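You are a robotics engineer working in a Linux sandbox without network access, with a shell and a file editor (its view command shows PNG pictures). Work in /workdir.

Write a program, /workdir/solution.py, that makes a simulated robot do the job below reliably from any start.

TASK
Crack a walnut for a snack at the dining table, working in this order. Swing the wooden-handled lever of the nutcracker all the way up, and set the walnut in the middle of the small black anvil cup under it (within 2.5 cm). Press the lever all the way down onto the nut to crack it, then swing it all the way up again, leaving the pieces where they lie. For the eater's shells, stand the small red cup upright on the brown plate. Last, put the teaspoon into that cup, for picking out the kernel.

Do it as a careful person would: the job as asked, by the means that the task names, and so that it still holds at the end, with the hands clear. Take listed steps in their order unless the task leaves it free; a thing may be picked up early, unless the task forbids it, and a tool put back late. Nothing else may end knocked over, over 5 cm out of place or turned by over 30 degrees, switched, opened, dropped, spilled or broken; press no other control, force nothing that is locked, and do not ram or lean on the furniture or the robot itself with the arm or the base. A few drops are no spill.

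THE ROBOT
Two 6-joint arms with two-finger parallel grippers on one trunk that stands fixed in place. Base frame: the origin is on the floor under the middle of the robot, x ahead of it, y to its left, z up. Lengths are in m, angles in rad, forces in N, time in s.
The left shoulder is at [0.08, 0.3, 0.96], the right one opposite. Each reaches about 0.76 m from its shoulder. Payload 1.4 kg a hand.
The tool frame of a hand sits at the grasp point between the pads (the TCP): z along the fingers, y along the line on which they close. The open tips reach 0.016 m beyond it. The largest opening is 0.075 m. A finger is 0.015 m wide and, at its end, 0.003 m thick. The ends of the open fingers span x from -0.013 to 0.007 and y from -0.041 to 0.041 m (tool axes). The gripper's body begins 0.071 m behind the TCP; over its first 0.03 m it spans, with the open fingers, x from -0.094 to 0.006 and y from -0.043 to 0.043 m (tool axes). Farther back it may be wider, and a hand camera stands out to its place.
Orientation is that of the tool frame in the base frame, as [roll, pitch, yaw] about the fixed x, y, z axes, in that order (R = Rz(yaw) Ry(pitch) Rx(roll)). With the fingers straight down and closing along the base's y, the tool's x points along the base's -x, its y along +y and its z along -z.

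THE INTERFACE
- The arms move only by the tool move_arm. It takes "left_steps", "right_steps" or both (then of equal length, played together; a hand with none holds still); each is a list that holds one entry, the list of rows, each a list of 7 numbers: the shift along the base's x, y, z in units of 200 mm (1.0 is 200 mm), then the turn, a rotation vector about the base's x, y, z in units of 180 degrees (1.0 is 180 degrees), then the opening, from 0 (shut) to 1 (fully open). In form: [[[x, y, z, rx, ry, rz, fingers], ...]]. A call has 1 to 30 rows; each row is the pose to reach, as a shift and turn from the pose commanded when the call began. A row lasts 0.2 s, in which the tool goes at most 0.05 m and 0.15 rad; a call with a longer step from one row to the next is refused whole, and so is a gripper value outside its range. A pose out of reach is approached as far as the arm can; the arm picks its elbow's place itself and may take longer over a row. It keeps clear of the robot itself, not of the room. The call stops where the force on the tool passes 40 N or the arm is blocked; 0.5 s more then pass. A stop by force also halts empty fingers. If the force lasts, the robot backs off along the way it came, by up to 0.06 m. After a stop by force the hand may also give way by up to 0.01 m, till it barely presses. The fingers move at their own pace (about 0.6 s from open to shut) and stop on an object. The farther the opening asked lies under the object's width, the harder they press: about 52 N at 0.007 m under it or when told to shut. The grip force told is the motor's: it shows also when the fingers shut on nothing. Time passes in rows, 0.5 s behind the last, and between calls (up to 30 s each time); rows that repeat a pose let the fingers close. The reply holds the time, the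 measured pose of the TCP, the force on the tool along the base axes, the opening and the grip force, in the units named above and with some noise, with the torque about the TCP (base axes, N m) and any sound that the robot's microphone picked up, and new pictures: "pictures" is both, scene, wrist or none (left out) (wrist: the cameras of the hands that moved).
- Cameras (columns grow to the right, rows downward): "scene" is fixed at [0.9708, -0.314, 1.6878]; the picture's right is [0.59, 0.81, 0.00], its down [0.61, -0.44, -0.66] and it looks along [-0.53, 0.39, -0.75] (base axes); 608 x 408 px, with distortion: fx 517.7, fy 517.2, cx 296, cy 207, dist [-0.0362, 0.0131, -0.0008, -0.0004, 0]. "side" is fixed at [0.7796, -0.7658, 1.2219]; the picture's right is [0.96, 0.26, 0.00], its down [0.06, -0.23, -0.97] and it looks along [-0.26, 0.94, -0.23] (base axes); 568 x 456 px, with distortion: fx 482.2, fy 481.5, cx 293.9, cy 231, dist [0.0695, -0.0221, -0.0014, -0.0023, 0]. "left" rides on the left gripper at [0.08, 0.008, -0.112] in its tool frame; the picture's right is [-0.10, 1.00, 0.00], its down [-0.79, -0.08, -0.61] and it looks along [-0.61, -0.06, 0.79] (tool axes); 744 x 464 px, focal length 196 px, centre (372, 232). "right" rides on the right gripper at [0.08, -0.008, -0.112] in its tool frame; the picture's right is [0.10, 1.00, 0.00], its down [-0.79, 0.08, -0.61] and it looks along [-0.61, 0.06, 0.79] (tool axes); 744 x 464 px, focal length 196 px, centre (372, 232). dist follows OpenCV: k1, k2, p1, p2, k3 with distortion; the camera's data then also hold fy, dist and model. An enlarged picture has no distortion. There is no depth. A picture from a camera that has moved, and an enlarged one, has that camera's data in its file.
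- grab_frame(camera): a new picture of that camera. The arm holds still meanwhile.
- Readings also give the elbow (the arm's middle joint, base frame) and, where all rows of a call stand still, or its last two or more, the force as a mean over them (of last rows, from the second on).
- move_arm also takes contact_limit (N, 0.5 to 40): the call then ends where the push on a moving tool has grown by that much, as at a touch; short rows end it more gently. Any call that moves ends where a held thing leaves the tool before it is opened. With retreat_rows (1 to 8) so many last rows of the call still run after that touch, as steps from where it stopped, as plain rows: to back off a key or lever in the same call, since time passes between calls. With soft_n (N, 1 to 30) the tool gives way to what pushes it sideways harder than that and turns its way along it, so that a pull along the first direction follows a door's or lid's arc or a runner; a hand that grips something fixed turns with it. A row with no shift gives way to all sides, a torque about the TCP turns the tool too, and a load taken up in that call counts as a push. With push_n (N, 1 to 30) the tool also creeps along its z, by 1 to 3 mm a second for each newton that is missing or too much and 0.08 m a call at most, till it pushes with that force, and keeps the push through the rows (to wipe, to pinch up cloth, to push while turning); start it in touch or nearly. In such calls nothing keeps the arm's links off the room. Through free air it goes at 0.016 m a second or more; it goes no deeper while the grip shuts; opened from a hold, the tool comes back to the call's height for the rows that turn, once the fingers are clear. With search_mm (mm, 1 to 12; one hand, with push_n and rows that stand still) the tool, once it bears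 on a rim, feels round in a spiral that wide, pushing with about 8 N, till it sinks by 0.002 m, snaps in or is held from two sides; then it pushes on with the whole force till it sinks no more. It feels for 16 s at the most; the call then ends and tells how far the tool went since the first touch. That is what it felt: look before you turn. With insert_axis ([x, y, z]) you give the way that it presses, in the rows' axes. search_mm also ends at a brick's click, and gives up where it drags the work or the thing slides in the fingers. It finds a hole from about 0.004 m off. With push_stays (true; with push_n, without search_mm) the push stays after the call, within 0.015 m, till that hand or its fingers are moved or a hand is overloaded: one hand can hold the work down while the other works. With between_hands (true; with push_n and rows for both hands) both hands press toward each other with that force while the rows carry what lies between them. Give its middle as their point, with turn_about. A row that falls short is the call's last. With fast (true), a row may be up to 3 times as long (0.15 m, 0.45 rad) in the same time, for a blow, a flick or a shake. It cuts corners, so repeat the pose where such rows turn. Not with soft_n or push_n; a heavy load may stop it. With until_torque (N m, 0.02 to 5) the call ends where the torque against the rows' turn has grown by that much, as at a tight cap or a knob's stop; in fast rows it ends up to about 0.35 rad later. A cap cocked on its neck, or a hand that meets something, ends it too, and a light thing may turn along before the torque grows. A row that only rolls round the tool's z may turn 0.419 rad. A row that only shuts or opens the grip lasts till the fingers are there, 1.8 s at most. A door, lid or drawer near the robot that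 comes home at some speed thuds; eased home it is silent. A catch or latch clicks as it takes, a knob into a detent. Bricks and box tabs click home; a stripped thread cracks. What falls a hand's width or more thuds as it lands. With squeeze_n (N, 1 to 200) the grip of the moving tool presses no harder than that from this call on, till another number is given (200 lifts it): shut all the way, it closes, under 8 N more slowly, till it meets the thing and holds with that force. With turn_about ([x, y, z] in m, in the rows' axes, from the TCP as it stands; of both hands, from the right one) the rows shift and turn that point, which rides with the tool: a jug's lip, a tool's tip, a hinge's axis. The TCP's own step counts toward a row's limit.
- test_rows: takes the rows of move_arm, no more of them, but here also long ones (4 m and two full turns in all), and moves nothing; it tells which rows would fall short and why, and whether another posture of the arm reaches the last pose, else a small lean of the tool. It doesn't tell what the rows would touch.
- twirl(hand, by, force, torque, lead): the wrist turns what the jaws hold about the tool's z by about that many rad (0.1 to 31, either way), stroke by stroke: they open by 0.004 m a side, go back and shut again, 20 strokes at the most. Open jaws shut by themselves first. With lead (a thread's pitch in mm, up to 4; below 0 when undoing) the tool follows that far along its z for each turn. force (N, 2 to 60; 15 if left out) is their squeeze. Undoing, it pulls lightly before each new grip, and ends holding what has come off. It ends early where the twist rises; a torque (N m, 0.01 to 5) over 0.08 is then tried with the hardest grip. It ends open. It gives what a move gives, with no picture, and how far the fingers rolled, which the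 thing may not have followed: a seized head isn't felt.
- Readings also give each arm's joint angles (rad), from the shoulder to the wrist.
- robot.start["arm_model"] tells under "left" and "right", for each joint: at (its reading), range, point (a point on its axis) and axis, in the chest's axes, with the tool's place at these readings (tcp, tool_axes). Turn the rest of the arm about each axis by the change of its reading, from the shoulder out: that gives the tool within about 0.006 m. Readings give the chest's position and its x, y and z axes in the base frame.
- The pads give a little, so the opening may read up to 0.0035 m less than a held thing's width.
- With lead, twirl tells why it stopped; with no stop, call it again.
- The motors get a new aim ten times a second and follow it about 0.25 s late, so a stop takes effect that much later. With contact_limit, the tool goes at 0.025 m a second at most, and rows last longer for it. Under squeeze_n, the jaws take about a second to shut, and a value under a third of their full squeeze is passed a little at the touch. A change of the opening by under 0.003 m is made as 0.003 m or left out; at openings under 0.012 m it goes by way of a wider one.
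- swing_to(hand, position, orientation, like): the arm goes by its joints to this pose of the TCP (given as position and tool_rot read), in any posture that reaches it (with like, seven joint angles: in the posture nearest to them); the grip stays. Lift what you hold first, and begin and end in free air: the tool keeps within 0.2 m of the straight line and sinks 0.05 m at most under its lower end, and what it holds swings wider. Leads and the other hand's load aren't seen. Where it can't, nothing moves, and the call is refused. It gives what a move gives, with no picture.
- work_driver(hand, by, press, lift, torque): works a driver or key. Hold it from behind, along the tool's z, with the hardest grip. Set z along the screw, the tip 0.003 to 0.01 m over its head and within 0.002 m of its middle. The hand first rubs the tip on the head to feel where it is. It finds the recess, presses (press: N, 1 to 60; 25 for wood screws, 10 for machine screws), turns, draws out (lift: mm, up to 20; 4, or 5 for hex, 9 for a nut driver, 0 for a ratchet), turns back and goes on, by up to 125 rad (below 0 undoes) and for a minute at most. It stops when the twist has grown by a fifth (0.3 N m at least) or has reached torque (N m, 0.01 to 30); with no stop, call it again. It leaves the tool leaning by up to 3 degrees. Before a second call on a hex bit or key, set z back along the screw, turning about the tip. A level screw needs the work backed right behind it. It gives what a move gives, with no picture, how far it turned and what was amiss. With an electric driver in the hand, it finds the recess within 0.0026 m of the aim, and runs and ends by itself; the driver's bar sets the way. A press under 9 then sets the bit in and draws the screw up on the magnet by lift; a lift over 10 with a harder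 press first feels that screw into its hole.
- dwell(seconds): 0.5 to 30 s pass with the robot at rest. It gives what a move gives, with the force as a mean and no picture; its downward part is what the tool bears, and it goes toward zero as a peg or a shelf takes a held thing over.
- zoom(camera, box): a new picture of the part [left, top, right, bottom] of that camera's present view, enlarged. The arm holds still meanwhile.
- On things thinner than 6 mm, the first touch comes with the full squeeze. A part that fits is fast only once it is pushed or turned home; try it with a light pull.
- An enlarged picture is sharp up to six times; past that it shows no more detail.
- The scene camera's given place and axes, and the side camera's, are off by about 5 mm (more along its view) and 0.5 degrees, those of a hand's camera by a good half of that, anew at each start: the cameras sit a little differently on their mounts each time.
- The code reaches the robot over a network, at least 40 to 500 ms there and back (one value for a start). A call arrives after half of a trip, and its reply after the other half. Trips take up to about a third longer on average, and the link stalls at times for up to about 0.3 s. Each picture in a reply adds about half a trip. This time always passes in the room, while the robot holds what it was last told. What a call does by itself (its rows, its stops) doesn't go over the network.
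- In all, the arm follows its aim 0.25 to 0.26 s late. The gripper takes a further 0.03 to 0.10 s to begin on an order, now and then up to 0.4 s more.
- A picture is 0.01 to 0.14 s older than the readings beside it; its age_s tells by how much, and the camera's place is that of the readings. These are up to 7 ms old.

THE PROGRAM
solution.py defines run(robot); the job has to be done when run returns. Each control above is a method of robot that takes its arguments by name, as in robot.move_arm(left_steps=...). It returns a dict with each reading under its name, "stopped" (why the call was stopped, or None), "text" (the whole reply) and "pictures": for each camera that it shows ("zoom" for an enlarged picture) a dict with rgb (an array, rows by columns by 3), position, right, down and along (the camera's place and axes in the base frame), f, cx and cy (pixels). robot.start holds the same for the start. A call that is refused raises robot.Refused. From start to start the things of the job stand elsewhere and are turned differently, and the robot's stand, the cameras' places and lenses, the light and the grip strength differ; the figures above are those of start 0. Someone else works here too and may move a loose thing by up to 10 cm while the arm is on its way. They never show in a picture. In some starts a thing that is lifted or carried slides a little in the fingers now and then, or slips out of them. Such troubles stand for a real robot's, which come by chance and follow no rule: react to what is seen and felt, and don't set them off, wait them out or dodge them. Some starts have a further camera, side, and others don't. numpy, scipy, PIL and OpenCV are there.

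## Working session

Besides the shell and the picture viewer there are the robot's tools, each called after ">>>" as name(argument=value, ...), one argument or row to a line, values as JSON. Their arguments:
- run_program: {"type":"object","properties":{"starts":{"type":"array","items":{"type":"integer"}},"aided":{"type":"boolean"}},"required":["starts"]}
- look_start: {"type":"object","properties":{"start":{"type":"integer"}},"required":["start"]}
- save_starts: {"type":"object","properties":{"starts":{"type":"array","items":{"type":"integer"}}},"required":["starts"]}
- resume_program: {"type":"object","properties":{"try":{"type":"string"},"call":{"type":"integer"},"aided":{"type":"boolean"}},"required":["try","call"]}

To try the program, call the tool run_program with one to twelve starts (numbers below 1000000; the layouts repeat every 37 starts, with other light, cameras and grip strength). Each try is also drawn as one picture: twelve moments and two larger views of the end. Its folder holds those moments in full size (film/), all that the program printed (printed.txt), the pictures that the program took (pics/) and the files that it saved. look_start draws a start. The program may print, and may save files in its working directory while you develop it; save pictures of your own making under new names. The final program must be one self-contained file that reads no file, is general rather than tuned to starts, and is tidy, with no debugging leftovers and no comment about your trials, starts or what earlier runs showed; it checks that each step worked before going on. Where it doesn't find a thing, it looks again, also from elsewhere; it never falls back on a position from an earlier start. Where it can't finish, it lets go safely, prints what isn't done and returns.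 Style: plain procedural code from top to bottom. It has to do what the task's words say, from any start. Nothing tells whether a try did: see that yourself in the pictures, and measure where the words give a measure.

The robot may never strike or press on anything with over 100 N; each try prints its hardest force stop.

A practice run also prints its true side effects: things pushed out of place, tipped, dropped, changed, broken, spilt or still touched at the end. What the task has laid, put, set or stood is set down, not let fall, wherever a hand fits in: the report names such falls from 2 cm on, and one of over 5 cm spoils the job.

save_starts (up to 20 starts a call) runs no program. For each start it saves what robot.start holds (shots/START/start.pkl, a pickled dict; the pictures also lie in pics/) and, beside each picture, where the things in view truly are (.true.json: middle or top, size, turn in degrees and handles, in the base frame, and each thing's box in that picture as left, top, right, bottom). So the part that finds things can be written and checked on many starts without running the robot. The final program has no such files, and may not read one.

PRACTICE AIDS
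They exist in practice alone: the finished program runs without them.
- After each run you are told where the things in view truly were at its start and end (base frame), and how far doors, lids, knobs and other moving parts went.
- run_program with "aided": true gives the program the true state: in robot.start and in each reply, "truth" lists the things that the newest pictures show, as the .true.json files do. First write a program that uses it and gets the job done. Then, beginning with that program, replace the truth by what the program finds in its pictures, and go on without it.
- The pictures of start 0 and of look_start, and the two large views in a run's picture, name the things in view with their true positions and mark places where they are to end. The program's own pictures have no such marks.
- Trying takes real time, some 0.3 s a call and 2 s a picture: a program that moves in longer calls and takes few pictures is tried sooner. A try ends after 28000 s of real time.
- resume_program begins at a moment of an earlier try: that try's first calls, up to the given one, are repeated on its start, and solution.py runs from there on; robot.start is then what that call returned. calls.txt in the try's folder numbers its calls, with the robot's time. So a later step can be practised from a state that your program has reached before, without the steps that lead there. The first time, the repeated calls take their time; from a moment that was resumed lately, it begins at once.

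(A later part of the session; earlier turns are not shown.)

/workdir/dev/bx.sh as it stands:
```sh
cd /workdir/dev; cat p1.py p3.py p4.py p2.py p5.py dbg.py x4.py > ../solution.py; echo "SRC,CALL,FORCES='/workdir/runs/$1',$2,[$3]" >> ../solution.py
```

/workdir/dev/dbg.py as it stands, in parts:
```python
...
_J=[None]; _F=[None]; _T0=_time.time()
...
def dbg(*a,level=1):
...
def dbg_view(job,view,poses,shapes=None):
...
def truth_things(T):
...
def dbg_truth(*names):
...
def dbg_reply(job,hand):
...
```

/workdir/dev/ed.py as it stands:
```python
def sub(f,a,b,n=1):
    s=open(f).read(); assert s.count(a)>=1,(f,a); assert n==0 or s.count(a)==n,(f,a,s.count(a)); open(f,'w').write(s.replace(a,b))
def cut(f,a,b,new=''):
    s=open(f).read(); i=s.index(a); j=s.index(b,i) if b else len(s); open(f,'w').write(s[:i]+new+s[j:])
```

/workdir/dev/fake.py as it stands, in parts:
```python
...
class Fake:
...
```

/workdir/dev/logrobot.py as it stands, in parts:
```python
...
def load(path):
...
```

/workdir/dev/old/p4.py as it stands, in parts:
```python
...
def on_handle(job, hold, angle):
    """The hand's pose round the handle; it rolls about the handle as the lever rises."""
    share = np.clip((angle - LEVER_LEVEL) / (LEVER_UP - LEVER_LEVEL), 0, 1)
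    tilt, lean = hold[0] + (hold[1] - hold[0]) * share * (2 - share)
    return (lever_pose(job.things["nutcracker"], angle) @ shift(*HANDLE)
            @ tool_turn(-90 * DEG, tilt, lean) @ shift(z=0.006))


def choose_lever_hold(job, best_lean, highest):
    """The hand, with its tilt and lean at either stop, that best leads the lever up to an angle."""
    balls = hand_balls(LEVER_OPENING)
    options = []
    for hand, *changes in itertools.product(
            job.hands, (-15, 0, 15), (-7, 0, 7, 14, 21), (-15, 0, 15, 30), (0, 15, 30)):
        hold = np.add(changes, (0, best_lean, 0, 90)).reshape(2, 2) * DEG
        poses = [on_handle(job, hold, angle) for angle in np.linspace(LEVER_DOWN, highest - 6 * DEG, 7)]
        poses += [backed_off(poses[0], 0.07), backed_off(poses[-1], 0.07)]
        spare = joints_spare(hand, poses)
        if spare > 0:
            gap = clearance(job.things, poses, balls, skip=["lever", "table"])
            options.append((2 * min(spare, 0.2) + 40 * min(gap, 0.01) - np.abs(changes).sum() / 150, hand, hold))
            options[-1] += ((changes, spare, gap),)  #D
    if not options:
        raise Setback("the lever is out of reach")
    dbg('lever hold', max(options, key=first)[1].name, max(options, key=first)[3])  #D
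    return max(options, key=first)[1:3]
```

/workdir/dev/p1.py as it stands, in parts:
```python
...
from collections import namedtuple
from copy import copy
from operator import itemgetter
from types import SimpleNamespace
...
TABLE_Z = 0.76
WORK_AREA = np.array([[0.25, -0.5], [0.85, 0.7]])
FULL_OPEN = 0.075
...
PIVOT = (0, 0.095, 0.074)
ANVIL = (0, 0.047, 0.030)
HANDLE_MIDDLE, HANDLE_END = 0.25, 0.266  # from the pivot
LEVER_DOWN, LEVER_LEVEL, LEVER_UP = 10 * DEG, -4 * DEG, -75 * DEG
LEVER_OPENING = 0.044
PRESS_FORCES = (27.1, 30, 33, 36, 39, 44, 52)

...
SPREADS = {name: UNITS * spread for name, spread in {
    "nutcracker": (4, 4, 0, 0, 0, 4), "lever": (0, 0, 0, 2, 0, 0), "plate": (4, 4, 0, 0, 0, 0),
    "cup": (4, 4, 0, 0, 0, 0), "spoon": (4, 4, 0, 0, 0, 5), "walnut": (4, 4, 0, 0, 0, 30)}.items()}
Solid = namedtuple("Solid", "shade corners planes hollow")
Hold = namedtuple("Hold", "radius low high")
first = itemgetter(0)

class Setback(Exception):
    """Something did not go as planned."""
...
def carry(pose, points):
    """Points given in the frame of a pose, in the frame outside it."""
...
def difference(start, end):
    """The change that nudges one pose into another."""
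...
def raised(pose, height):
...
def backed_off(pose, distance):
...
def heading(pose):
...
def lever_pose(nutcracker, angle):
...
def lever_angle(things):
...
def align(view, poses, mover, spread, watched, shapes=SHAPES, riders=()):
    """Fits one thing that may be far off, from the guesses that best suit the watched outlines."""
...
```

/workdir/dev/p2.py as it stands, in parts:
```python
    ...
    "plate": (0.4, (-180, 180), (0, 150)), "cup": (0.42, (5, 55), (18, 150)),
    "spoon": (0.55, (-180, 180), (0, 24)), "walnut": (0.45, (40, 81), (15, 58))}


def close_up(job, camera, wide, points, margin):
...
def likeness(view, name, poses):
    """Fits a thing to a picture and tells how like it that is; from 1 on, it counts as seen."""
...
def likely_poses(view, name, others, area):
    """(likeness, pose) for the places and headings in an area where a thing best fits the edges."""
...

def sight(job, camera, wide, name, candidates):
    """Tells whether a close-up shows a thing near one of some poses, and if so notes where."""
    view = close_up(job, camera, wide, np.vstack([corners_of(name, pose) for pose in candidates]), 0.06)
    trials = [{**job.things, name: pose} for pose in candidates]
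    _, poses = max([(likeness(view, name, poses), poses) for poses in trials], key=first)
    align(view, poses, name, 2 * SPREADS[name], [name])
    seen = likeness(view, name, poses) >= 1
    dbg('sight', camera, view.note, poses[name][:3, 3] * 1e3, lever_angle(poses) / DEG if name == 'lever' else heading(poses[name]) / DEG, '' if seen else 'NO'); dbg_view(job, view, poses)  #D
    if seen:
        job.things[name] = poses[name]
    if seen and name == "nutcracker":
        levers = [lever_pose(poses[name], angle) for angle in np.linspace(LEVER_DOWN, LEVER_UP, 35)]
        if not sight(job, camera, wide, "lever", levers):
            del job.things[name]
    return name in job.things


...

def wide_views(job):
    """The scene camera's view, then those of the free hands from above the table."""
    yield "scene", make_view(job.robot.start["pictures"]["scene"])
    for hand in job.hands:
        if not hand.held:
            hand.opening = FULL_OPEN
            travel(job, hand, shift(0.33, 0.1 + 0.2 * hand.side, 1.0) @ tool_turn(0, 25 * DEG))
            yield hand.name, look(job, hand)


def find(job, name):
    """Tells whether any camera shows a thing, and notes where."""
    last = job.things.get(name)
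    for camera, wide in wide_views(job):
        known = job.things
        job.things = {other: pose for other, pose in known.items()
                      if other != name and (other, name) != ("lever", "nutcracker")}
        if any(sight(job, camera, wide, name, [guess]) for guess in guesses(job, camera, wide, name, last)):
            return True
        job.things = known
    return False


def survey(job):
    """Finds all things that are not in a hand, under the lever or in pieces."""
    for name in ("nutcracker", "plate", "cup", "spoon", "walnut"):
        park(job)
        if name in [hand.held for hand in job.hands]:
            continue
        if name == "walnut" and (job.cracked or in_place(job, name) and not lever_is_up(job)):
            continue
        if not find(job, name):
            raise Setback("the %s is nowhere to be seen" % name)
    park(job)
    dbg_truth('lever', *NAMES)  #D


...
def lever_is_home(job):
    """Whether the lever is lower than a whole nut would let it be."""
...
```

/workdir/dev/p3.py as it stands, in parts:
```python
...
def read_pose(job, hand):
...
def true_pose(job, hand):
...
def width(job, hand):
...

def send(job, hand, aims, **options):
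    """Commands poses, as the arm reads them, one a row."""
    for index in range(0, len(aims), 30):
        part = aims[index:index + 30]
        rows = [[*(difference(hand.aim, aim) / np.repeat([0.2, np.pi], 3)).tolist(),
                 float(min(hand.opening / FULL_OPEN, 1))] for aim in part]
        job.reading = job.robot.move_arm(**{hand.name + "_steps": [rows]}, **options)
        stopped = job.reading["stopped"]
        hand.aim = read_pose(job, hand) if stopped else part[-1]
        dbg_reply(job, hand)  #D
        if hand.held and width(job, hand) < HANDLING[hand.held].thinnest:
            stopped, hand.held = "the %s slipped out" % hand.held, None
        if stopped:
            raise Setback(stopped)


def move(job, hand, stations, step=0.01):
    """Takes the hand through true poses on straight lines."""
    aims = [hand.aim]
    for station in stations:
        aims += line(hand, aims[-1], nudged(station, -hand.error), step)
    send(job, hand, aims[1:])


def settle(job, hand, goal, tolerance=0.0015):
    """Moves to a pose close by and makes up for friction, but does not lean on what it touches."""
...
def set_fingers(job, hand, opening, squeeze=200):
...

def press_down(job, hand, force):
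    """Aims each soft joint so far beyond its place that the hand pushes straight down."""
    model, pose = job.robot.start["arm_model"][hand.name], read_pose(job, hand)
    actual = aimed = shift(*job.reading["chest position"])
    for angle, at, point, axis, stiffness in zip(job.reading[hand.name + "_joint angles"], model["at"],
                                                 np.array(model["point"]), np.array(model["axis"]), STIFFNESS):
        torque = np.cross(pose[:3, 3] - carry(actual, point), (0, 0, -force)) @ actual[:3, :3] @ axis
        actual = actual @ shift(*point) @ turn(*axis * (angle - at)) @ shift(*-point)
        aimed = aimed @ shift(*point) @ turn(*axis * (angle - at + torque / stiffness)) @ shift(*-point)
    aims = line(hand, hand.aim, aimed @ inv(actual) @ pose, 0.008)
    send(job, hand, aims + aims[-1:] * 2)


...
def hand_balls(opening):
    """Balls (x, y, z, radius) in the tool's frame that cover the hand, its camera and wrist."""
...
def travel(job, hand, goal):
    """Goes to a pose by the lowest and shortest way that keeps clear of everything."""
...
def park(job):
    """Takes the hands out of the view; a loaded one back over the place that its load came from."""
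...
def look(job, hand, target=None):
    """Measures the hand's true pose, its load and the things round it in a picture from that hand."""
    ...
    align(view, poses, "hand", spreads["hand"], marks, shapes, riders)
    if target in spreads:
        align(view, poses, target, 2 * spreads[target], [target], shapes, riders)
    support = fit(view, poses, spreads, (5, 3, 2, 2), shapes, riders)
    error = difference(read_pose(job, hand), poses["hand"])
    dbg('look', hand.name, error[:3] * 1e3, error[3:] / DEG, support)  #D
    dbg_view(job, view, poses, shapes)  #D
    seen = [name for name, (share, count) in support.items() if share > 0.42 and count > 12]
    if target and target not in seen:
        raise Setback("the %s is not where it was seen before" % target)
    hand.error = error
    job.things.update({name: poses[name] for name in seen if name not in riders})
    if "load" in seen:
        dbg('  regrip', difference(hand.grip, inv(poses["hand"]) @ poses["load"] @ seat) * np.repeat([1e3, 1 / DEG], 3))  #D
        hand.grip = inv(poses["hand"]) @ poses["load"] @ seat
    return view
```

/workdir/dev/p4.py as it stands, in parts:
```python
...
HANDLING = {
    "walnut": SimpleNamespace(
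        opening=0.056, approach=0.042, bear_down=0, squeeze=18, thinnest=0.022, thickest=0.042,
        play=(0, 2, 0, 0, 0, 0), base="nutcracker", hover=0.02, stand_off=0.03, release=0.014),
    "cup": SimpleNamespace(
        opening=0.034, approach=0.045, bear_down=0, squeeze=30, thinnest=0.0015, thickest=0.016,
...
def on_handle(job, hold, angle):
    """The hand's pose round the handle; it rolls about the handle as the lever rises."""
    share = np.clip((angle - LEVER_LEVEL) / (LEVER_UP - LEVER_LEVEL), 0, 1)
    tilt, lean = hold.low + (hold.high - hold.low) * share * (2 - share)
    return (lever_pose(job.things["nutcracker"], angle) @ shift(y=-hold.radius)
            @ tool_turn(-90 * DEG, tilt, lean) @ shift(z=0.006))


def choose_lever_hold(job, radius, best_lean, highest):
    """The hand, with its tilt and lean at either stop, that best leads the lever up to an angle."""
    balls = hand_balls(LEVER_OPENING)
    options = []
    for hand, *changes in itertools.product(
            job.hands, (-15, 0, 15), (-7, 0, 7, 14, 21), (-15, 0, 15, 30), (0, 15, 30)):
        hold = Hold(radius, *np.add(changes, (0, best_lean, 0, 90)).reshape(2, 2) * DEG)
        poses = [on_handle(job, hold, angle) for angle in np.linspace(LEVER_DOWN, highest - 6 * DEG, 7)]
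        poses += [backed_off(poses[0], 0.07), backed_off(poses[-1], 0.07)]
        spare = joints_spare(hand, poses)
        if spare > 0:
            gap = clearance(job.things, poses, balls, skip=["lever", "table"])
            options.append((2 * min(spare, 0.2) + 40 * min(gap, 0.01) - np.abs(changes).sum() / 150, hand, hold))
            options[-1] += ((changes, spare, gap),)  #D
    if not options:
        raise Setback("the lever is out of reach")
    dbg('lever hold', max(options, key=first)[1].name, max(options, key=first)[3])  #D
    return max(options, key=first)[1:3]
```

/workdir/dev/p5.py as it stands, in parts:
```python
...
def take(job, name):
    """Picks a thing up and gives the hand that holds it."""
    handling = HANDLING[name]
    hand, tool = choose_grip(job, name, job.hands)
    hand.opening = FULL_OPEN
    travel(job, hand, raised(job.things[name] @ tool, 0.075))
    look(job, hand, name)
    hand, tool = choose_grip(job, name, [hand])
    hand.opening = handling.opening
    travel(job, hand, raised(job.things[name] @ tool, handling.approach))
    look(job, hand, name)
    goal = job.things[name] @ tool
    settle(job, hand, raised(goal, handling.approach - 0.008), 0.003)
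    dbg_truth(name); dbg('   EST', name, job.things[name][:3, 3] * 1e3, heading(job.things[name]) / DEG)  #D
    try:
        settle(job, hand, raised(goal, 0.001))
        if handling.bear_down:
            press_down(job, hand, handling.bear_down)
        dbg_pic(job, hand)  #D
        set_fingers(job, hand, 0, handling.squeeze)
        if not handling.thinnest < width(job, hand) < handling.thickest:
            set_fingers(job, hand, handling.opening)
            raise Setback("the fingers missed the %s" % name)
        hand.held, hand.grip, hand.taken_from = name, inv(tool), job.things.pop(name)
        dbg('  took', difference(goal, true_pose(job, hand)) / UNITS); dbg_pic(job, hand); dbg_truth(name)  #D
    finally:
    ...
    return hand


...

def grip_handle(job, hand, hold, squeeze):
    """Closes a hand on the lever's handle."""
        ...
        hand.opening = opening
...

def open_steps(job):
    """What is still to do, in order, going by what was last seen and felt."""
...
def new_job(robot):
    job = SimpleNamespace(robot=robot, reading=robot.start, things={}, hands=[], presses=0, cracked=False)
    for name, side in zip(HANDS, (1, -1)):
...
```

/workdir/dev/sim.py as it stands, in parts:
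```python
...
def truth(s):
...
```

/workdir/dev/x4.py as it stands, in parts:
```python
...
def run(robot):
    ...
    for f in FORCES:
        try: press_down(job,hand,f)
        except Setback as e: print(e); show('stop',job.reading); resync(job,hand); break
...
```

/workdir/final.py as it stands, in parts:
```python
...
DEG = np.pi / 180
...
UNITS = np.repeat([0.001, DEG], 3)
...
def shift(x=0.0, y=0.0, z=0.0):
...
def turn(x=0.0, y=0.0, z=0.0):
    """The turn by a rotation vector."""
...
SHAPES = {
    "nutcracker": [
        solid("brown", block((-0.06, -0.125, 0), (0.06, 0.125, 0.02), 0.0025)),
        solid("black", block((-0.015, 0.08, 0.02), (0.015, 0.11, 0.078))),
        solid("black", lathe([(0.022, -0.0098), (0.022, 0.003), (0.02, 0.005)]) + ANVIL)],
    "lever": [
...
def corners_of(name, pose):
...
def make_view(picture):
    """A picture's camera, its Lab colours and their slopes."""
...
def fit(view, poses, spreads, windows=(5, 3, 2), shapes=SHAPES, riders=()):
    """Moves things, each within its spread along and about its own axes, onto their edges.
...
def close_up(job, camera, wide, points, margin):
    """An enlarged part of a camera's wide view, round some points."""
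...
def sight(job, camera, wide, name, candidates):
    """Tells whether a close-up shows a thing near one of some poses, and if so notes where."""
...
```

```bash
cd /workdir/dev && ls ../runs/025_start35/pics ../runs/025_start35/near; cat mont.py; python - <<'E'
from ed import *
sub('p3.py',"def press_down(job, hand, force):","def press_down(job, hand, force, step=0.008):")
sub('p3.py',"aimed @ inv(actual) @ pose, 0.008)","aimed @ inv(actual) @ pose, step)")
sub('x4.py',"try: press_down(job,hand,f)","try: press_down(job,hand,f,0.048 if f>40 else 0.008)")
E
sh bx.sh 023_start35 89 10,20,30,62,20,8
```

```text
../runs/025_start35/near:
014.jpg

../runs/025_start35/pics:
122_right.json
122_right.png
124_right.json
124_right.png
129_zoom.json
129_zoom.png
130_right.json
130_right.png
import sys,cv2,numpy as np
def mont(files,out,cols=3,scale=1.0,label=True):
    ims=[]
    for f in files:
        im=cv2.imread(f) if isinstance(f,str) else f.copy()
        if im is None: continue
        if scale!=1: im=cv2.resize(im,None,fx=scale,fy=scale,interpolation=cv2.INTER_AREA if scale<1 else cv2.INTER_CUBIC)
        if label and isinstance(f,str): cv2.putText(im,f[-40:],(3,14),0,0.45,(0,255,255),1)
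        ims.append(im)
    h=max(i.shape[0] for i in ims);w=max(i.shape[1] for i in ims)
    rows=(len(ims)+cols-1)//cols
    M=np.zeros((rows*h,cols*w,3),np.uint8)
    for k,i in enumerate(ims):
        M[k//cols*h:k//cols*h+i.shape[0],k%cols*w:k%cols*w+i.shape[1]]=i
    cv2.imwrite(out,M)
if __name__=='__main__':
    mont(sys.argv[4:],sys.argv[1],int(sys.argv[2]),float(sys.argv[3]))
```

>>> resume_program(
  try="023_start35",
  call=89,
  aided=true,
)

```text
start 35: the program ran to its end; ended at 195 s after 21 calls; force stops 1, the hardest at 42 N; side effects: none; picture: runs/026_start35/film.png
truly, at the start (base frame, m): nutcracker lever middle [0.6, -0.09, 0.803], turned to 10.0 degrees (shut -75.0, open 10.0); walnut middle [0.457, -0.064, 0.775], turned -10.0 degrees; nutcracker anvil top [0.6, 0.032, 0.79], turned 90.0 degrees; custard cup middle [0.49, 0.254, 0.783], turned 129.0 degrees; nut dish middle [0.704, 0.256, 0.772], turned -6.0 degrees; teaspoon middle [0.446, 0.054, 0.762], turned 96.0 degrees; beeswax candle middle [0.7, 0.42, 0.797], turned 90.0 degrees; lever nutcracker middle [0.6, -0.015, 0.799], turned 0.0 degrees; beeswax candle middle [0.77, 0.48, 0.797], turned 90.0 degrees
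truly, at the end (base frame, m): nutcracker lever middle [0.597, -0.092, 0.803], turned to 10.0 degrees (shut -75.0, open 10.0); walnut middle [-20.25, 42.196, -99.985], turned 57.0 degrees; nutcracker anvil top [0.599, 0.03, 0.79], turned 89.0 degrees; custard cup middle [0.49, 0.254, 0.783], turned 129.0 degrees; nut dish middle [0.704, 0.256, 0.772], turned -6.0 degrees; teaspoon middle [0.446, 0.054, 0.762], turned 96.0 degrees; lever nutcracker middle [0.598, -0.017, 0.799], turned -1.0 degrees
truly, parts that move: nutcracker lever turns from -75 (shut) to 10 (open) degrees: 10 at the start, 4.9 to 10 on the way, 10 at the end
start 164.5 [0.5987, -0.1903, 0.8167] [-3.5, -0.6, 1.5] 0.0205 4.9 0.805 0
over 176.3 [0.5888, -0.1743, 0.8525] [0.8, -0.1, -1.9] 0.0157 4.9 0.805 0
seated 178.0 [0.593, -0.1734, 0.8422] [-7.7, -1.2, 3.1] 0.0157 5.7 0.805 0
10 180.9 [0.591, -0.1747, 0.836] [3.5, 0.4, 8.8] 0.0158 6.2 0.805 0
20 183.8 [0.5889, -0.176, 0.8294] [0.4, -0.5, 17.1] 0.016 6.5 0.805 0
30 186.6 [0.5858, -0.1772, 0.8179] [-0.5, 0.4, 26.4] 0.0162 6.7 0.804 0
stopped in row 5 (right hand): the force on the tool passed its limit at 42 N (the readings are from after the stop); the commanded pose is now the measured one
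stop 188.7 [0.5912, -0.1731, 0.8354] [-11.7, -2.5, 7.3] 0.0162 6.0 0.805 0
swung 189.5 [0.5926, -0.1732, 0.8412] [1.0, -1.0, 2.6] 0.016 5.8 0.805 0
['chest axes: [[1.0, 0.0, 0.0001], [0.0, 1.0, 0.0], [-0.0001, 0.0, 1.0]]', 'stops so far: 1, the hardest at 42 N']
[ 2.18511214  0.10846472  7.32981769 -0.21971535 -0.95547993  0.21315407]
left 195.2 [0.5774, -0.1777, 0.8794] [0.8, 0.2, -1.1] 0.0157 10.0 -99.985 0
```

```bash
cd /workdir/runs/025_start35/pics && python ../../../dev/mont.py /tmp/m.png 2 0.8 122_right.png 124_right.png 129_zoom.png 130_right.png
```

```text
(no output)
```

View /tmp/m.png

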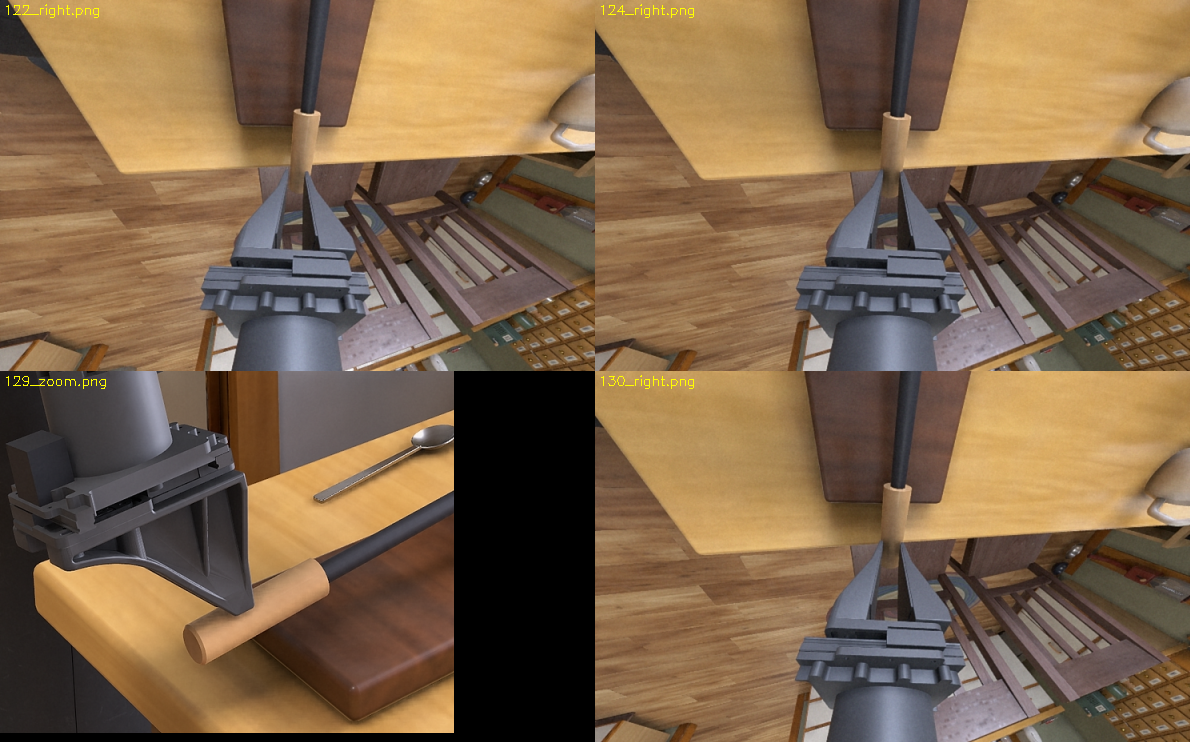

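```bash
cd /workdir/runs/023_start18 && ls fit | head -30 | tr '\n' ' '; python ../../dev/mont.py /tmp/m.png 2 0.9 fit/017.jpg fit/019.jpg fit/038.jpg fit/041.jpg; sed -n 1,14p dbg.txt | cut -c1-150
```

```text
004.jpg 005.jpg 007.jpg 009.jpg 011.jpg 013.jpg 014.jpg 017.jpg 019.jpg 034.jpg 035.jpg 036.jpg 037.jpg 038.jpg 039.jpg 041.jpg 043.jpg 049.jpg 051.jpg 055.jpg 056.jpg 058.jpg 060.jpg 062.jpg 066.jpg 069.jpg 070.jpg 072.jpg 074.jpg 076.jpg 0 travel left [200.0 400.0 970.0] way () 25
1 travel right [200.0 -400.0 970.0] way () 25
4 sight scene (nutcracker,0.757,581,581,29.7,8.75,3.27) [605.9 38.2 760.0] 0.903 
5 sight scene (lever,0.778,295,383,25.2,-7.63,2.32) [604.4 133.2 834.0] 10.9 
7 sight scene (plate,0.943,314,314,33.5,44.4,17.3) [676.5 323.3 760.0] -6e-12 
9 sight scene (cup,0.938,179,179,18.7,34.9,34.6) [477.7 297.5 760.0] -4.28e-12 
11 sight scene (spoon,0.584,158,162,61.5,72.9,21) [291.8 294.5 760.0] 176 
13 sight scene (walnut,0.332,67,67,60,68,35.9) [760.1 -395.2 774.5] 109 NO
14 sight scene (walnut,0.609,70,70,48.1,63.7,28.2) [509.7 50.9 774.5] -136 
14    TRUE lever 10
14    TRUE nutcracker [600.0 35.0 799.0] 0 0
14    TRUE plate [673.0 320.0 772.0] 2 0
14    TRUE cup [473.0 296.0 783.0] -174 0
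14    TRUE walnut [496.0 46.0 775.0] -179 14
```

View /tmp/m.png

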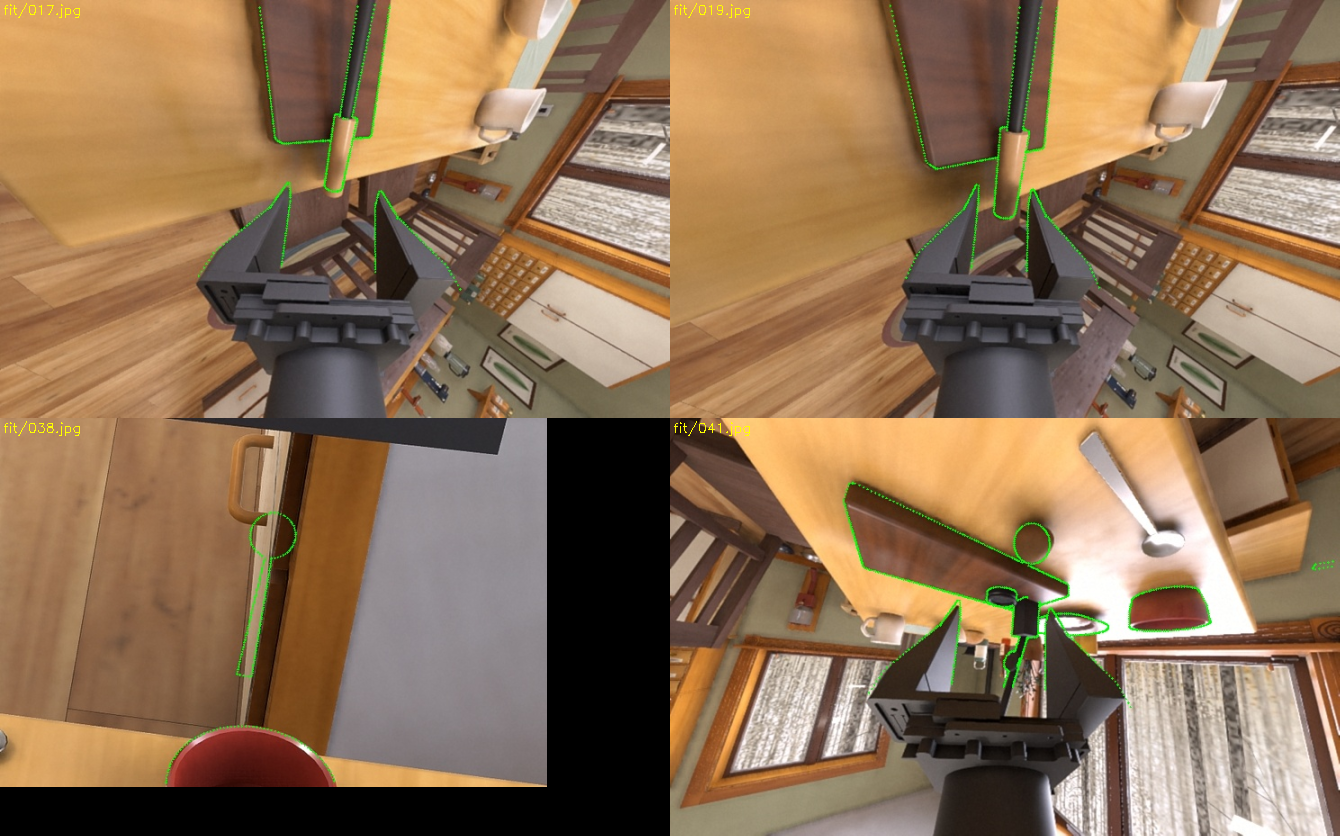

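```bash
cd /workdir && grep -h -B1 'EST walnut' runs/01[3-5]*/dbg.txt runs/023*/dbg.txt | grep walnut | awk '{print $2,$7,$8}' | paste - - | head -30; cat dev/fake.py dev/t.py; ls runs | tr '\n' ' '
```

```text
TRUE 144 14	EST -171 
TRUE 148 14	EST 156 
TRUE -93 14	EST -89.5 
TRUE 51 14	EST -136 
TRUE -14 14	EST -10.8 
TRUE 148 14	EST 158 
TRUE -19 14	EST -34 
TRUE -179 14	EST -41.3 
TRUE 13 14	EST 11.8 
TRUE -10 14	EST -8.2 
TRUE -19 14	EST -37.2 
TRUE 169 14	EST -176 
import numpy as np, cv2
from logrobot import load
class Fake:
    class Refused(Exception): pass
    def __init__(s,d):
        L=load(d); s.start=L[0][2]; s.n=0
        s.tiles=[r['pictures']['zoom'] for n,k,r in L if n=='zoom' and k['camera']=='scene']
        s.truth={t['name']:t for t in s.start['truth']}
        for n,k,r in L:
            for t in r.get('truth') or []: s.truth[t['name']]=t
    def zoom(s,camera,box):
        s.n+=1
        p=s.start['pictures']['scene']; l,t,r,b=box; W,H=608,410
        assert 0<=l<r<=608 and 0<=t<b<=408,box
        k=min(W/(r-l),H/(b-t)); f=p['f']*k; cx=W/2+(p['cx']-(l+r)/2)*k; cy=H/2+(p['cy']-(t+b)/2)*k
        out=np.zeros((H,W,3),np.uint8)
        for q in s.tiles:
            a=f/q['f']; M=np.array([[a,0,cx-.5-a*(q['cx']-.5)],[0,a,cy-.5-a*(q['cy']-.5)]])
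            im=q['rgb'] if a>0.8 else cv2.GaussianBlur(q['rgb'],(0,0),0.6/a)
            w=cv2.warpAffine(im,M,(W,H),flags=cv2.INTER_LINEAR,borderMode=cv2.BORDER_REPLICATE)
            m=cv2.warpAffine(np.ones(im.shape[:2],np.uint8),M,(W,H),flags=cv2.INTER_NEAREST)>0
            out[m]=w[m]
        return {'pictures':{'zoom':{**{k:p[k] for k in('position','right','down','along')},'rgb':out,'f':f,'cx':cx,'cy':cy}}}
from lib import *
import lib
from fake import Fake
lib.park=lambda job:None
lib.dbg=lambda *a,**k:None
for d in sorted(glob.glob('/workdir/runs/014_*'))[int(sys.argv[1])::2]:
    R=Fake(d); job=new_job(R); job.hands=[]; T=truth_things(R.truth); t0=time.time()
    try: survey(job)
    except Setback as e: print(e)
    n1=R.n; t1=time.time()-t0; survey(job)
    print(d[-3:],n1,R.n-n1,'%.0fs %.0fs'%(t1,time.time()-t0-t1),' '.join('%s %s'%(n[:3],(difference(T[n],job.things[n])/UNITS)[[0,1]+([5] if n in('nutcracker','spoon') else [3] if n=='lever' else [])].round().astype(int)) for n in job.things),flush=True)
003_start0 004_start1 004_start12 004_start2 004_start8 005_start1 006_start1 007_start0 007_start1 008_start0 008_start1 009_start0 009_start1 009_start6 010_start0 011_start0 012_start0 013_start1 013_start20 013_start6 014_start111 014_start113 014_start115 014_start117 014_start118 014_start120 014_start122 014_start124 014_start126 014_start128 014_start129 014_start131 015_start0 015_start2 015_start20 015_start7 016_start2 017_start0 018_start2 019_start2 020_start0 021_start0 022_start2 023_start18 023_start3 023_start35 023_start7 023_start8 024_start35 025_start35 026_start35 
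```

```bash
cd /workdir/dev && export OMP_NUM_THREADS=1 OPENBLAS_NUM_THREADS=1 && cat > /tmp/a.py <<'E'
import sys; sys.path.insert(0,'/workdir/dev')
from lib import *
import re
for d in sorted(glob.glob('/workdir/runs/015_*')+glob.glob('/workdir/runs/023_*')):
    L=load(d); seen=set()
    for l in open(d+'/dbg.txt'):
        m=re.match(r'(\d+) sight scene \(spoon,([\d.]+).*\[(.*)\] (\S+)',l)
        if not m: continue
        p=np.array(m[3].split(),float)/1e3
        key=tuple((p*30).round())
        if key in seen: continue
        seen.add(key)
        v=make_view(L[int(m[1])][2]['pictures']['zoom']); pose=shift(*p)@turn(z=float(m[4])*DEG)
        s=[fit(v,{'spoon':pose},{'spoon':0*UNITS},(2,),{'spoon':[part]})['spoon'][0] for part in SHAPES['spoon']]
        print(d[-11:],m[1],m[2],p,np.array(s))
from fake import Fake
import lib
lib.dbg=lambda *a,**k:None
for d in sorted(glob.glob('/workdir/runs/014_*')):
    R=Fake(d); job=new_job(R); job.hands=[]; T=truth_things(R.truth); wide=make_view(R.start['pictures']['scene'])
    ok=sight(job,'scene',wide,'spoon',[T['spoon']])
    pose=job.things.get('spoon',T['spoon']); v=close_up(job,'scene',wide,corners_of('spoon',pose),0.06)
    print(d[-8:],ok,np.array([fit(v,{'spoon':pose},{'spoon':0*UNITS},(2,),{'spoon':[part]})['spoon'][0] for part in SHAPES['spoon']]))
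E
python /tmp/a.py
```

```text
/015_start0 11 0.919 [0.493 0.117 0.76 ] [0.875 0.906]
/015_start0 192 0.729 [0.721 0.235 0.808] [0.021 0.141]
/015_start2 11 0.974 [0.454 0.104 0.76 ] [1.    0.962]
015_start20 11 0.591 [0.335 0.137 0.76 ] [0.298 0.77 ]
015_start20 142 0.957 [0.444 0.021 0.76 ] [0.987 0.791]
015_start20 213 0.802 [0.696 0.222 0.805] [0.186 0.18 ]
/015_start7 11 0.898 [0.369 0.361 0.76 ] [0.848 0.895]
023_start18 11 0.584 [0.292 0.294 0.76 ] [0.254 0.721]
023_start18 62 0.578 [0.283 0.295 0.76 ] [0.245 0.72 ]
/023_start3 11 0.961 [0.475 0.016 0.76 ] [0.948 0.938]
023_start35 11 0.964 [0.452 0.057 0.76 ] [0.965 0.968]
/023_start7 11 0.898 [0.369 0.361 0.76 ] [0.848 0.895]
/023_start7 279 0.908 [0.604 0.552 0.804] [0.385 0.166]
/023_start8 11 0.957 [0.491 0.064 0.76 ] [0.929 0.952]
start111 True [0.896 0.94 ]
start113 True [0.97  0.942]
start115 True [0.961 0.941]
start117 True [0.913 0.949]
start118 True [0.948 0.881]
start120 True [0.952 0.951]
start122 True [0.876 0.888]
start124 True [0.879 0.899]
start126 True [0.83  0.912]
start128 True [0.979 0.914]
start129 True [0.906 0.893]
start131 True [0.847 0.936]
```

```bash
cd /workdir/dev && cat ed.py && python - <<'E'
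from ed import *
sub('p1.py',"HANDLE_MIDDLE, HANDLE_END = 0.25, 0.266  # from the pivot","HANDLE_RADIUS = 0.25  # from the pivot")
sub('p1.py',"""LEVER_OPENING = 0.044
PRESS_FORCES = (27.1, 30, 33, 36, 39, 44, 52)""","""ROUND_HANDLE, ASTRIDE_HANDLE = 0.044, 0.016  # openings of the fingers
CRACKING_FORCE = 60""")
sub('p1.py','Hold = namedtuple("Hold", "radius low high")\n','')
sub('p4.py',"hold.low + (hold.high - hold.low) * share * (2 - share)","hold[0] + (hold[1] - hold[0]) * share * (2 - share)")
sub('p4.py',"shift(y=-hold.radius)","shift(y=-HANDLE_RADIUS)")
sub('p4.py',"@ shift(z=0.006))","@ shift(z=0.002))")
sub('p4.py',"def choose_lever_hold(job, radius, best_lean, highest):","def choose_lever_hold(job, best_lean, highest):")
sub('p4.py',"hand_balls(LEVER_OPENING)","hand_balls(ROUND_HANDLE)")
sub('p4.py',"hold = Hold(radius, *np.add(changes, (0, best_lean, 0, 90)).reshape(2, 2) * DEG)","hold = np.add(changes, (0, best_lean, 0, 90)).reshape(2, 2) * DEG")
cut('p3.py',"def send(job","def move(job",'''def aim_where_it_is(job, hand):
    """Makes the commanded pose known again after a call that did not run as told."""
    hand.aim = read_pose(job, hand)
    job.reading = job.robot.swing_to(hand=hand.name, like=job.reading[hand.name + "_joint angles"],
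                                     position=job.reading[hand.name + "_position"],
                                     orientation=job.reading[hand.name + "_tool_rot"])


def send(job, hand, aims, **options):
    """Commands poses, as the arm reads them, one a row."""
    for index in range(0, len(aims), 30):
        part = aims[index:index + 30]
        rows = [[*(difference(hand.aim, aim) / np.repeat([0.2, np.pi], 3)).tolist(),
                 float(min(hand.opening / FULL_OPEN, 1))] for aim in part]
        job.reading = job.robot.move_arm(**{hand.name + "_steps": [rows]}, **options)
        hand.aim, stopped = part[-1], job.reading["stopped"] or ""
        dbg_reply(job, hand)  #D
        if hand.held and ("left the tool" in stopped or width(job, hand) < HANDLING[hand.held].thinnest):
            stopped, hand.held = "the %s slipped out" % hand.held, None
        if job.reading["stopped"] or "out of reach" in job.reading["text"]:
            with suppress(job.robot.Refused):
                aim_where_it_is(job, hand)
        if stopped:
            raise Setback(stopped)


''')
sub('p1.py',"from copy import copy\n","from contextlib import suppress\nfrom copy import copy\n")
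sub('p3.py',"def press_down(job, hand, force, step=0.008):","def press_down(job, hand, force, step=0.008, fast=False):")
sub('p3.py',"""    send(job, hand, aims + aims[-1:] * 2)""","""    send(job, hand, (aims[2::3] if fast else aims) + aims[-1:] * 2, fast=fast)""")
sub('p3.py',"""    if target and target not in seen:
""","""    if target and target not in seen:
        job.missed = target
""")
cut('p2.py',"def sight(job","def wide_views(job",'''def sight(job, camera, wide, name, others, candidates):
    """A thing's likeness in a close-up near one of some poses, and the other things with it added."""
    view = close_up(job, camera, wide, np.vstack([corners_of(name, pose) for pose in candidates]), 0.06)
    trials = [{**others, name: pose} for pose in candidates]
    _, poses = max([(likeness(view, name, poses), poses) for poses in trials], key=first)
    align(view, poses, name, 2 * SPREADS[name], [name])
    merit = likeness(view, name, poses)
    dbg('sight', camera, getattr(view, 'note', name), poses[name][:3, 3] * 1e3, lever_angle(poses) / DEG if name == 'lever' else heading(poses[name]) / DEG, '' if merit >= 1 else 'NO'); dbg_view(job, view, poses)  #D
    if merit >= 1 and name == "nutcracker":
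        levers = [lever_pose(poses[name], angle) for angle in np.linspace(LEVER_DOWN, LEVER_UP, 35)]
        lever_merit, poses = sight(job, camera, wide, "lever", poses, levers)
        merit = min(merit, lever_merit)
    return merit, poses


def search(job, camera, wide, name):
    """The best sight of a thing: where it last was, else in the whole work area, else in parts of it."""
    others = {other: pose for other, pose in job.things.items()
              if other != name and (other, name) != ("lever", "nutcracker")}
    best = sight(job, camera, wide, name, others, [job.things[name]]) if name in job.things else (0, None)
    enough = 1 if best[0] >= 1 and name != job.missed else SURELY_SEEN
    for counts in ((1, 1), (2, 4)):
        if best[0] >= enough:
            break
        size, found = (WORK_AREA[1] - WORK_AREA[0]) / counts, []
        for tile in np.ndindex(counts):
            area = WORK_AREA[0] + size * [tile, np.add(tile, 1)]
            corners = [(x, y, TABLE_Z) for x, y in itertools.product(*area.T)]
            found += likely_poses(close_up(job, camera, wide, corners, 0.07), name, others, area)
        for merit, pose in sorted(found, key=first, reverse=True)[:3]:
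            if merit > 0.6 and best[0] < enough:
                best = max(best, sight(job, camera, wide, name, others, [pose]), key=first)
    return best


''')
cut('p2.py',"def find(job","def survey(job",'''def find(job, name):
    """Notes where a thing is, going by the first camera that shows it."""
    for camera, wide in wide_views(job):
        merit, things = search(job, camera, wide, name)
        if merit >= 1:
            job.things = things
            return
    raise Setback("the %s is nowhere to be seen" % name)


''')
sub('p2.py','''        if not find(job, name):
            raise Setback("the %s is nowhere to be seen" % name)
    park(job)
''','''        find(job, name)
    job.missed = None
    park(job)
''')
sub('p2.py','''"walnut": (0.45, (40, 81), (15, 58))}
''','''"walnut": (0.45, (40, 81), (15, 58))}
SURELY_SEEN = 1.4  # times that share
''')
cut('p5.py',"def grip_handle(job","def open_steps(job",'''def face_handle(job, hand, hold, opening):
    """Brings the fingertips up to the lever's handle and gives the hand's pose round it."""
    for distance, hand.opening in ((0.076, FULL_OPEN), (0.042, opening)):
        travel(job, hand, backed_off(on_handle(job, hold, lever_angle(job.things)), distance))
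        look(job, hand, "lever")
    goal = on_handle(job, hold, lever_angle(job.things))
    dbg('   EST lever', lever_angle(job.things) / DEG); dbg_truth('lever')  #D
    settle(job, hand, backed_off(goal, 0.034), 0.0025)
    return goal


def check_handle(job, hand):
    if not 0.018 < width(job, hand) < 0.028:
        raise Setback("the lever's handle is not in the fingers")


def swing_lever(job, end, beyond):
    """Leads the lever, in a light grip, a little beyond an angle and lets it go there."""
    hand, hold = choose_lever_hold(job, 38, LEVER_UP)
    goal = face_handle(job, hand, hold, ROUND_HANDLE)
    try:
        settle(job, hand, goal, 0.003)
        set_fingers(job, hand, 0, 7)
        check_handle(job, hand)
        angles = [*np.linspace(lever_angle(job.things), end + beyond, 27), end + beyond, end]
        move(job, hand, [on_handle(job, hold, angle) for angle in angles], 0.02)
        dbg('swung', job.reading[hand.name + '_wrist_force'], width(job, hand) * 1e3); dbg_truth('lever', 'nutcracker')  #D
        check_handle(job, hand)
    finally:
        _, ahead, up = carry(inv(job.things["nutcracker"]), true_pose(job, hand)[:3, 3]) - PIVOT
        job.things["lever"] = lever_pose(job.things["nutcracker"], np.arctan2(-up, -ahead))
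        set_fingers(job, hand, ROUND_HANDLE)
        move(job, hand, [backed_off(true_pose(job, hand), 0.07)])


def press_lever(job):
    """Bears on the handle with the fingertips astride it, and sees whether the lever then sinks home."""
    hand, hold = choose_lever_hold(job, 10, LEVER_LEVEL)
    goal = face_handle(job, hand, hold, ASTRIDE_HANDLE)
    if lever_is_home(job) and not job.presses:
        del job.things["walnut"]
        raise Setback("the walnut is no longer under the lever")
    try:
        move(job, hand, [backed_off(goal, 0.01)])
        for force in (8, 16, 28):
            press_down(job, hand, force)
            dbg('press', force, difference(backed_off(goal, 0.025), true_pose(job, hand))[:3] * 1e3, job.reading.get(hand.name + '_mean force'), width(job, hand) * 1e3, _J[0] and _J[0].truth.get('nutcracker lever', {}).get('now'))  #D
            if norm(difference(backed_off(goal, 0.025), true_pose(job, hand))[:3]) > 0.018 + 0.0012 * force:
                raise Setback("the lever does not bear the hand")
        job.presses += 1
        with suppress(Setback):  # the robot's own force stop ends this push
            press_down(job, hand, CRACKING_FORCE, 0.048, fast=job.presses > 1)
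    finally:
        move(job, hand, [backed_off(goal, 0.066)])
    job.reading = job.robot.dwell(seconds=2)
    job.things["lever"] = lever_pose(job.things["nutcracker"], (lever_angle(job.things) + LEVER_DOWN) / 2)
    look(job, hand, "lever")
    job.cracked = lever_is_home(job)
    dbg('cracked', job.cracked, lever_angle(job.things) / DEG); dbg_truth('lever')  #D
    if job.cracked:
        del job.things["walnut"]


''')
sub('p5.py',"presses=0, cracked=False)","missed=None,\n                          presses=0, cracked=False)")
sub('p5.py','''    travel(job, hand, raised(job.things[name] @ tool, handling.approach))
    look(job, hand, name)
    goal = job.things[name] @ tool
''','''    before = job.things[name]
    travel(job, hand, raised(before @ tool, handling.approach))
    look(job, hand, name)
    if name == "walnut":  # too round for its heading to be worth turning the hand again
        job.things[name] = shift(*job.things[name][:3, 3]) @ turn(z=heading(before))
    goal = job.things[name] @ tool
''')
E
sh build.sh; grep -n "LEVER_OPENING\|HANDLE_MIDDLE\|PRESS_FORCES\|leave_handle\|grip_handle" p?.py sim.py; cat sim.py
```

```text
def sub(f,a,b,n=1):
    s=open(f).read(); assert s.count(a)>=1,(f,a); assert n==0 or s.count(a)==n,(f,a,s.count(a)); open(f,'w').write(s.replace(a,b))
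def cut(f,a,b,new=''):
    s=open(f).read(); i=s.index(a); j=s.index(b,i) if b else len(s); open(f,'w').write(s[:i]+new+s[j:])
from lib import *
import lib,json
def truth(s):
    T={}
    for f in glob.glob(f'/workdir/shots/{s}/pics/*.true.json'):
        for t in json.load(open(f))['things']: T.setdefault(t['name'],t)
    return T
notes=[]
def mydbg(*a,**k):
    if a[0]=='travel' and (a[-1]<-1): notes.append('%s:%s %.0f'%(cur[0],lib._fmt(a[2]),a[-1]))
    if a[0]=='grip': notes.append('%s %s %.2f'%(a[1][:3],a[2][0],a[3][0]+a[3][1]))
    if a[0]=='=====': cur[0]=a[1]
cur=['']
lib.dbg=mydbg
def setpose(job,hand,p):
    job.reading[hand.name+'_position']=p[:3,3]; job.reading[hand.name+'_tool_rot']=Rotation.from_matrix(p[:3,:3]).as_euler('xyz')
def fsend(job,hand,aims,**o):
    for a,b in zip([hand.aim]+aims,aims):
        d=difference(a,b)
        if norm(d[:3])>.05 or norm(d[3:])>.15: notes.append('LONG %s %.3f %.3f'%(cur[0],norm(d[:3]),norm(d[3:])))
    if hand.held: top[hand.held]=max([top.get(hand.held,0)]+[corners_of(hand.held,nudged(a,hand.error)@hand.grip)[:,2].min()-TABLE_Z for a in aims])
    hand.aim=aims[-1]; setpose(job,hand,aims[-1])
    job.reading[hand.name+'_gripper_width']=hand.opening or {'walnut':.032,'cup':.01,'spoon':.005,'lever':.021}[cur[0].split()[-1]]
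def flook(job,hand,target=None): hand.error=hand.true_error
lib.send=fsend; lib.look=flook
def fpress(job,hand,f): job.reading[hand.name+'_wrist_force']=[0,0,f if f>30 else 0]
lib.press_down=fpress
for s in range(int(sys.argv[1]),37,int(sys.argv[2])):
    rng=np.random.default_rng(s+int(sys.argv[3])); st=pickle.load(open(f'/workdir/shots/{s}/start.pkl','rb'))
    job=new_job(SimpleNamespace(start=st,dwell=lambda seconds:job.reading)); job.things=truth_things(truth(s)); notes.clear(); top={}; t0=time.time()
    for h in job.hands: h.true_error=rng.normal(size=6)*np.repeat([.008,2.3*DEG],3)
    if len(sys.argv)>4:
        for n in ('walnut','cup','spoon','plate'):
            for _ in range(50):
                a=rng.uniform(0,7); p=shift(*rng.uniform(.05,.1)*np.array([np.cos(a),np.sin(a),0]))@job.things[n]
                if p[0,3]>job.things['nutcracker'][0,3]-.17 and clearance(job.things,[raised(p,.003)],np.column_stack([np.vstack([corners_of(n,np.eye(4))*k for k in(1,.6,.3)]),np.zeros(3*len(corners_of(n,p)))]),[n,'table'])>.012: job.things[n]=p; break
    for step in ['raise the lever','place the walnut','crack the lever','raise the lever','place the cup','place the spoon']:
        try: park(job); do_step(job,step); park(job)
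        except Setback as e:
            notes.append('FAIL %s: %s'%(step,e))
            for h in job.hands: h.held=None; h.aim=shift(0.2, 0.4 * h.side, 0.97) @ tool_turn(35 * DEG * h.side, 0); setpose(job,h,h.aim)
    print(s,'%.0fs'%(time.time()-t0),[round(v*1e3) for v in top.values()],'|'.join(n for n in notes if not (n[3]==' ' and float(n[6:])<.9)),flush=True)
```

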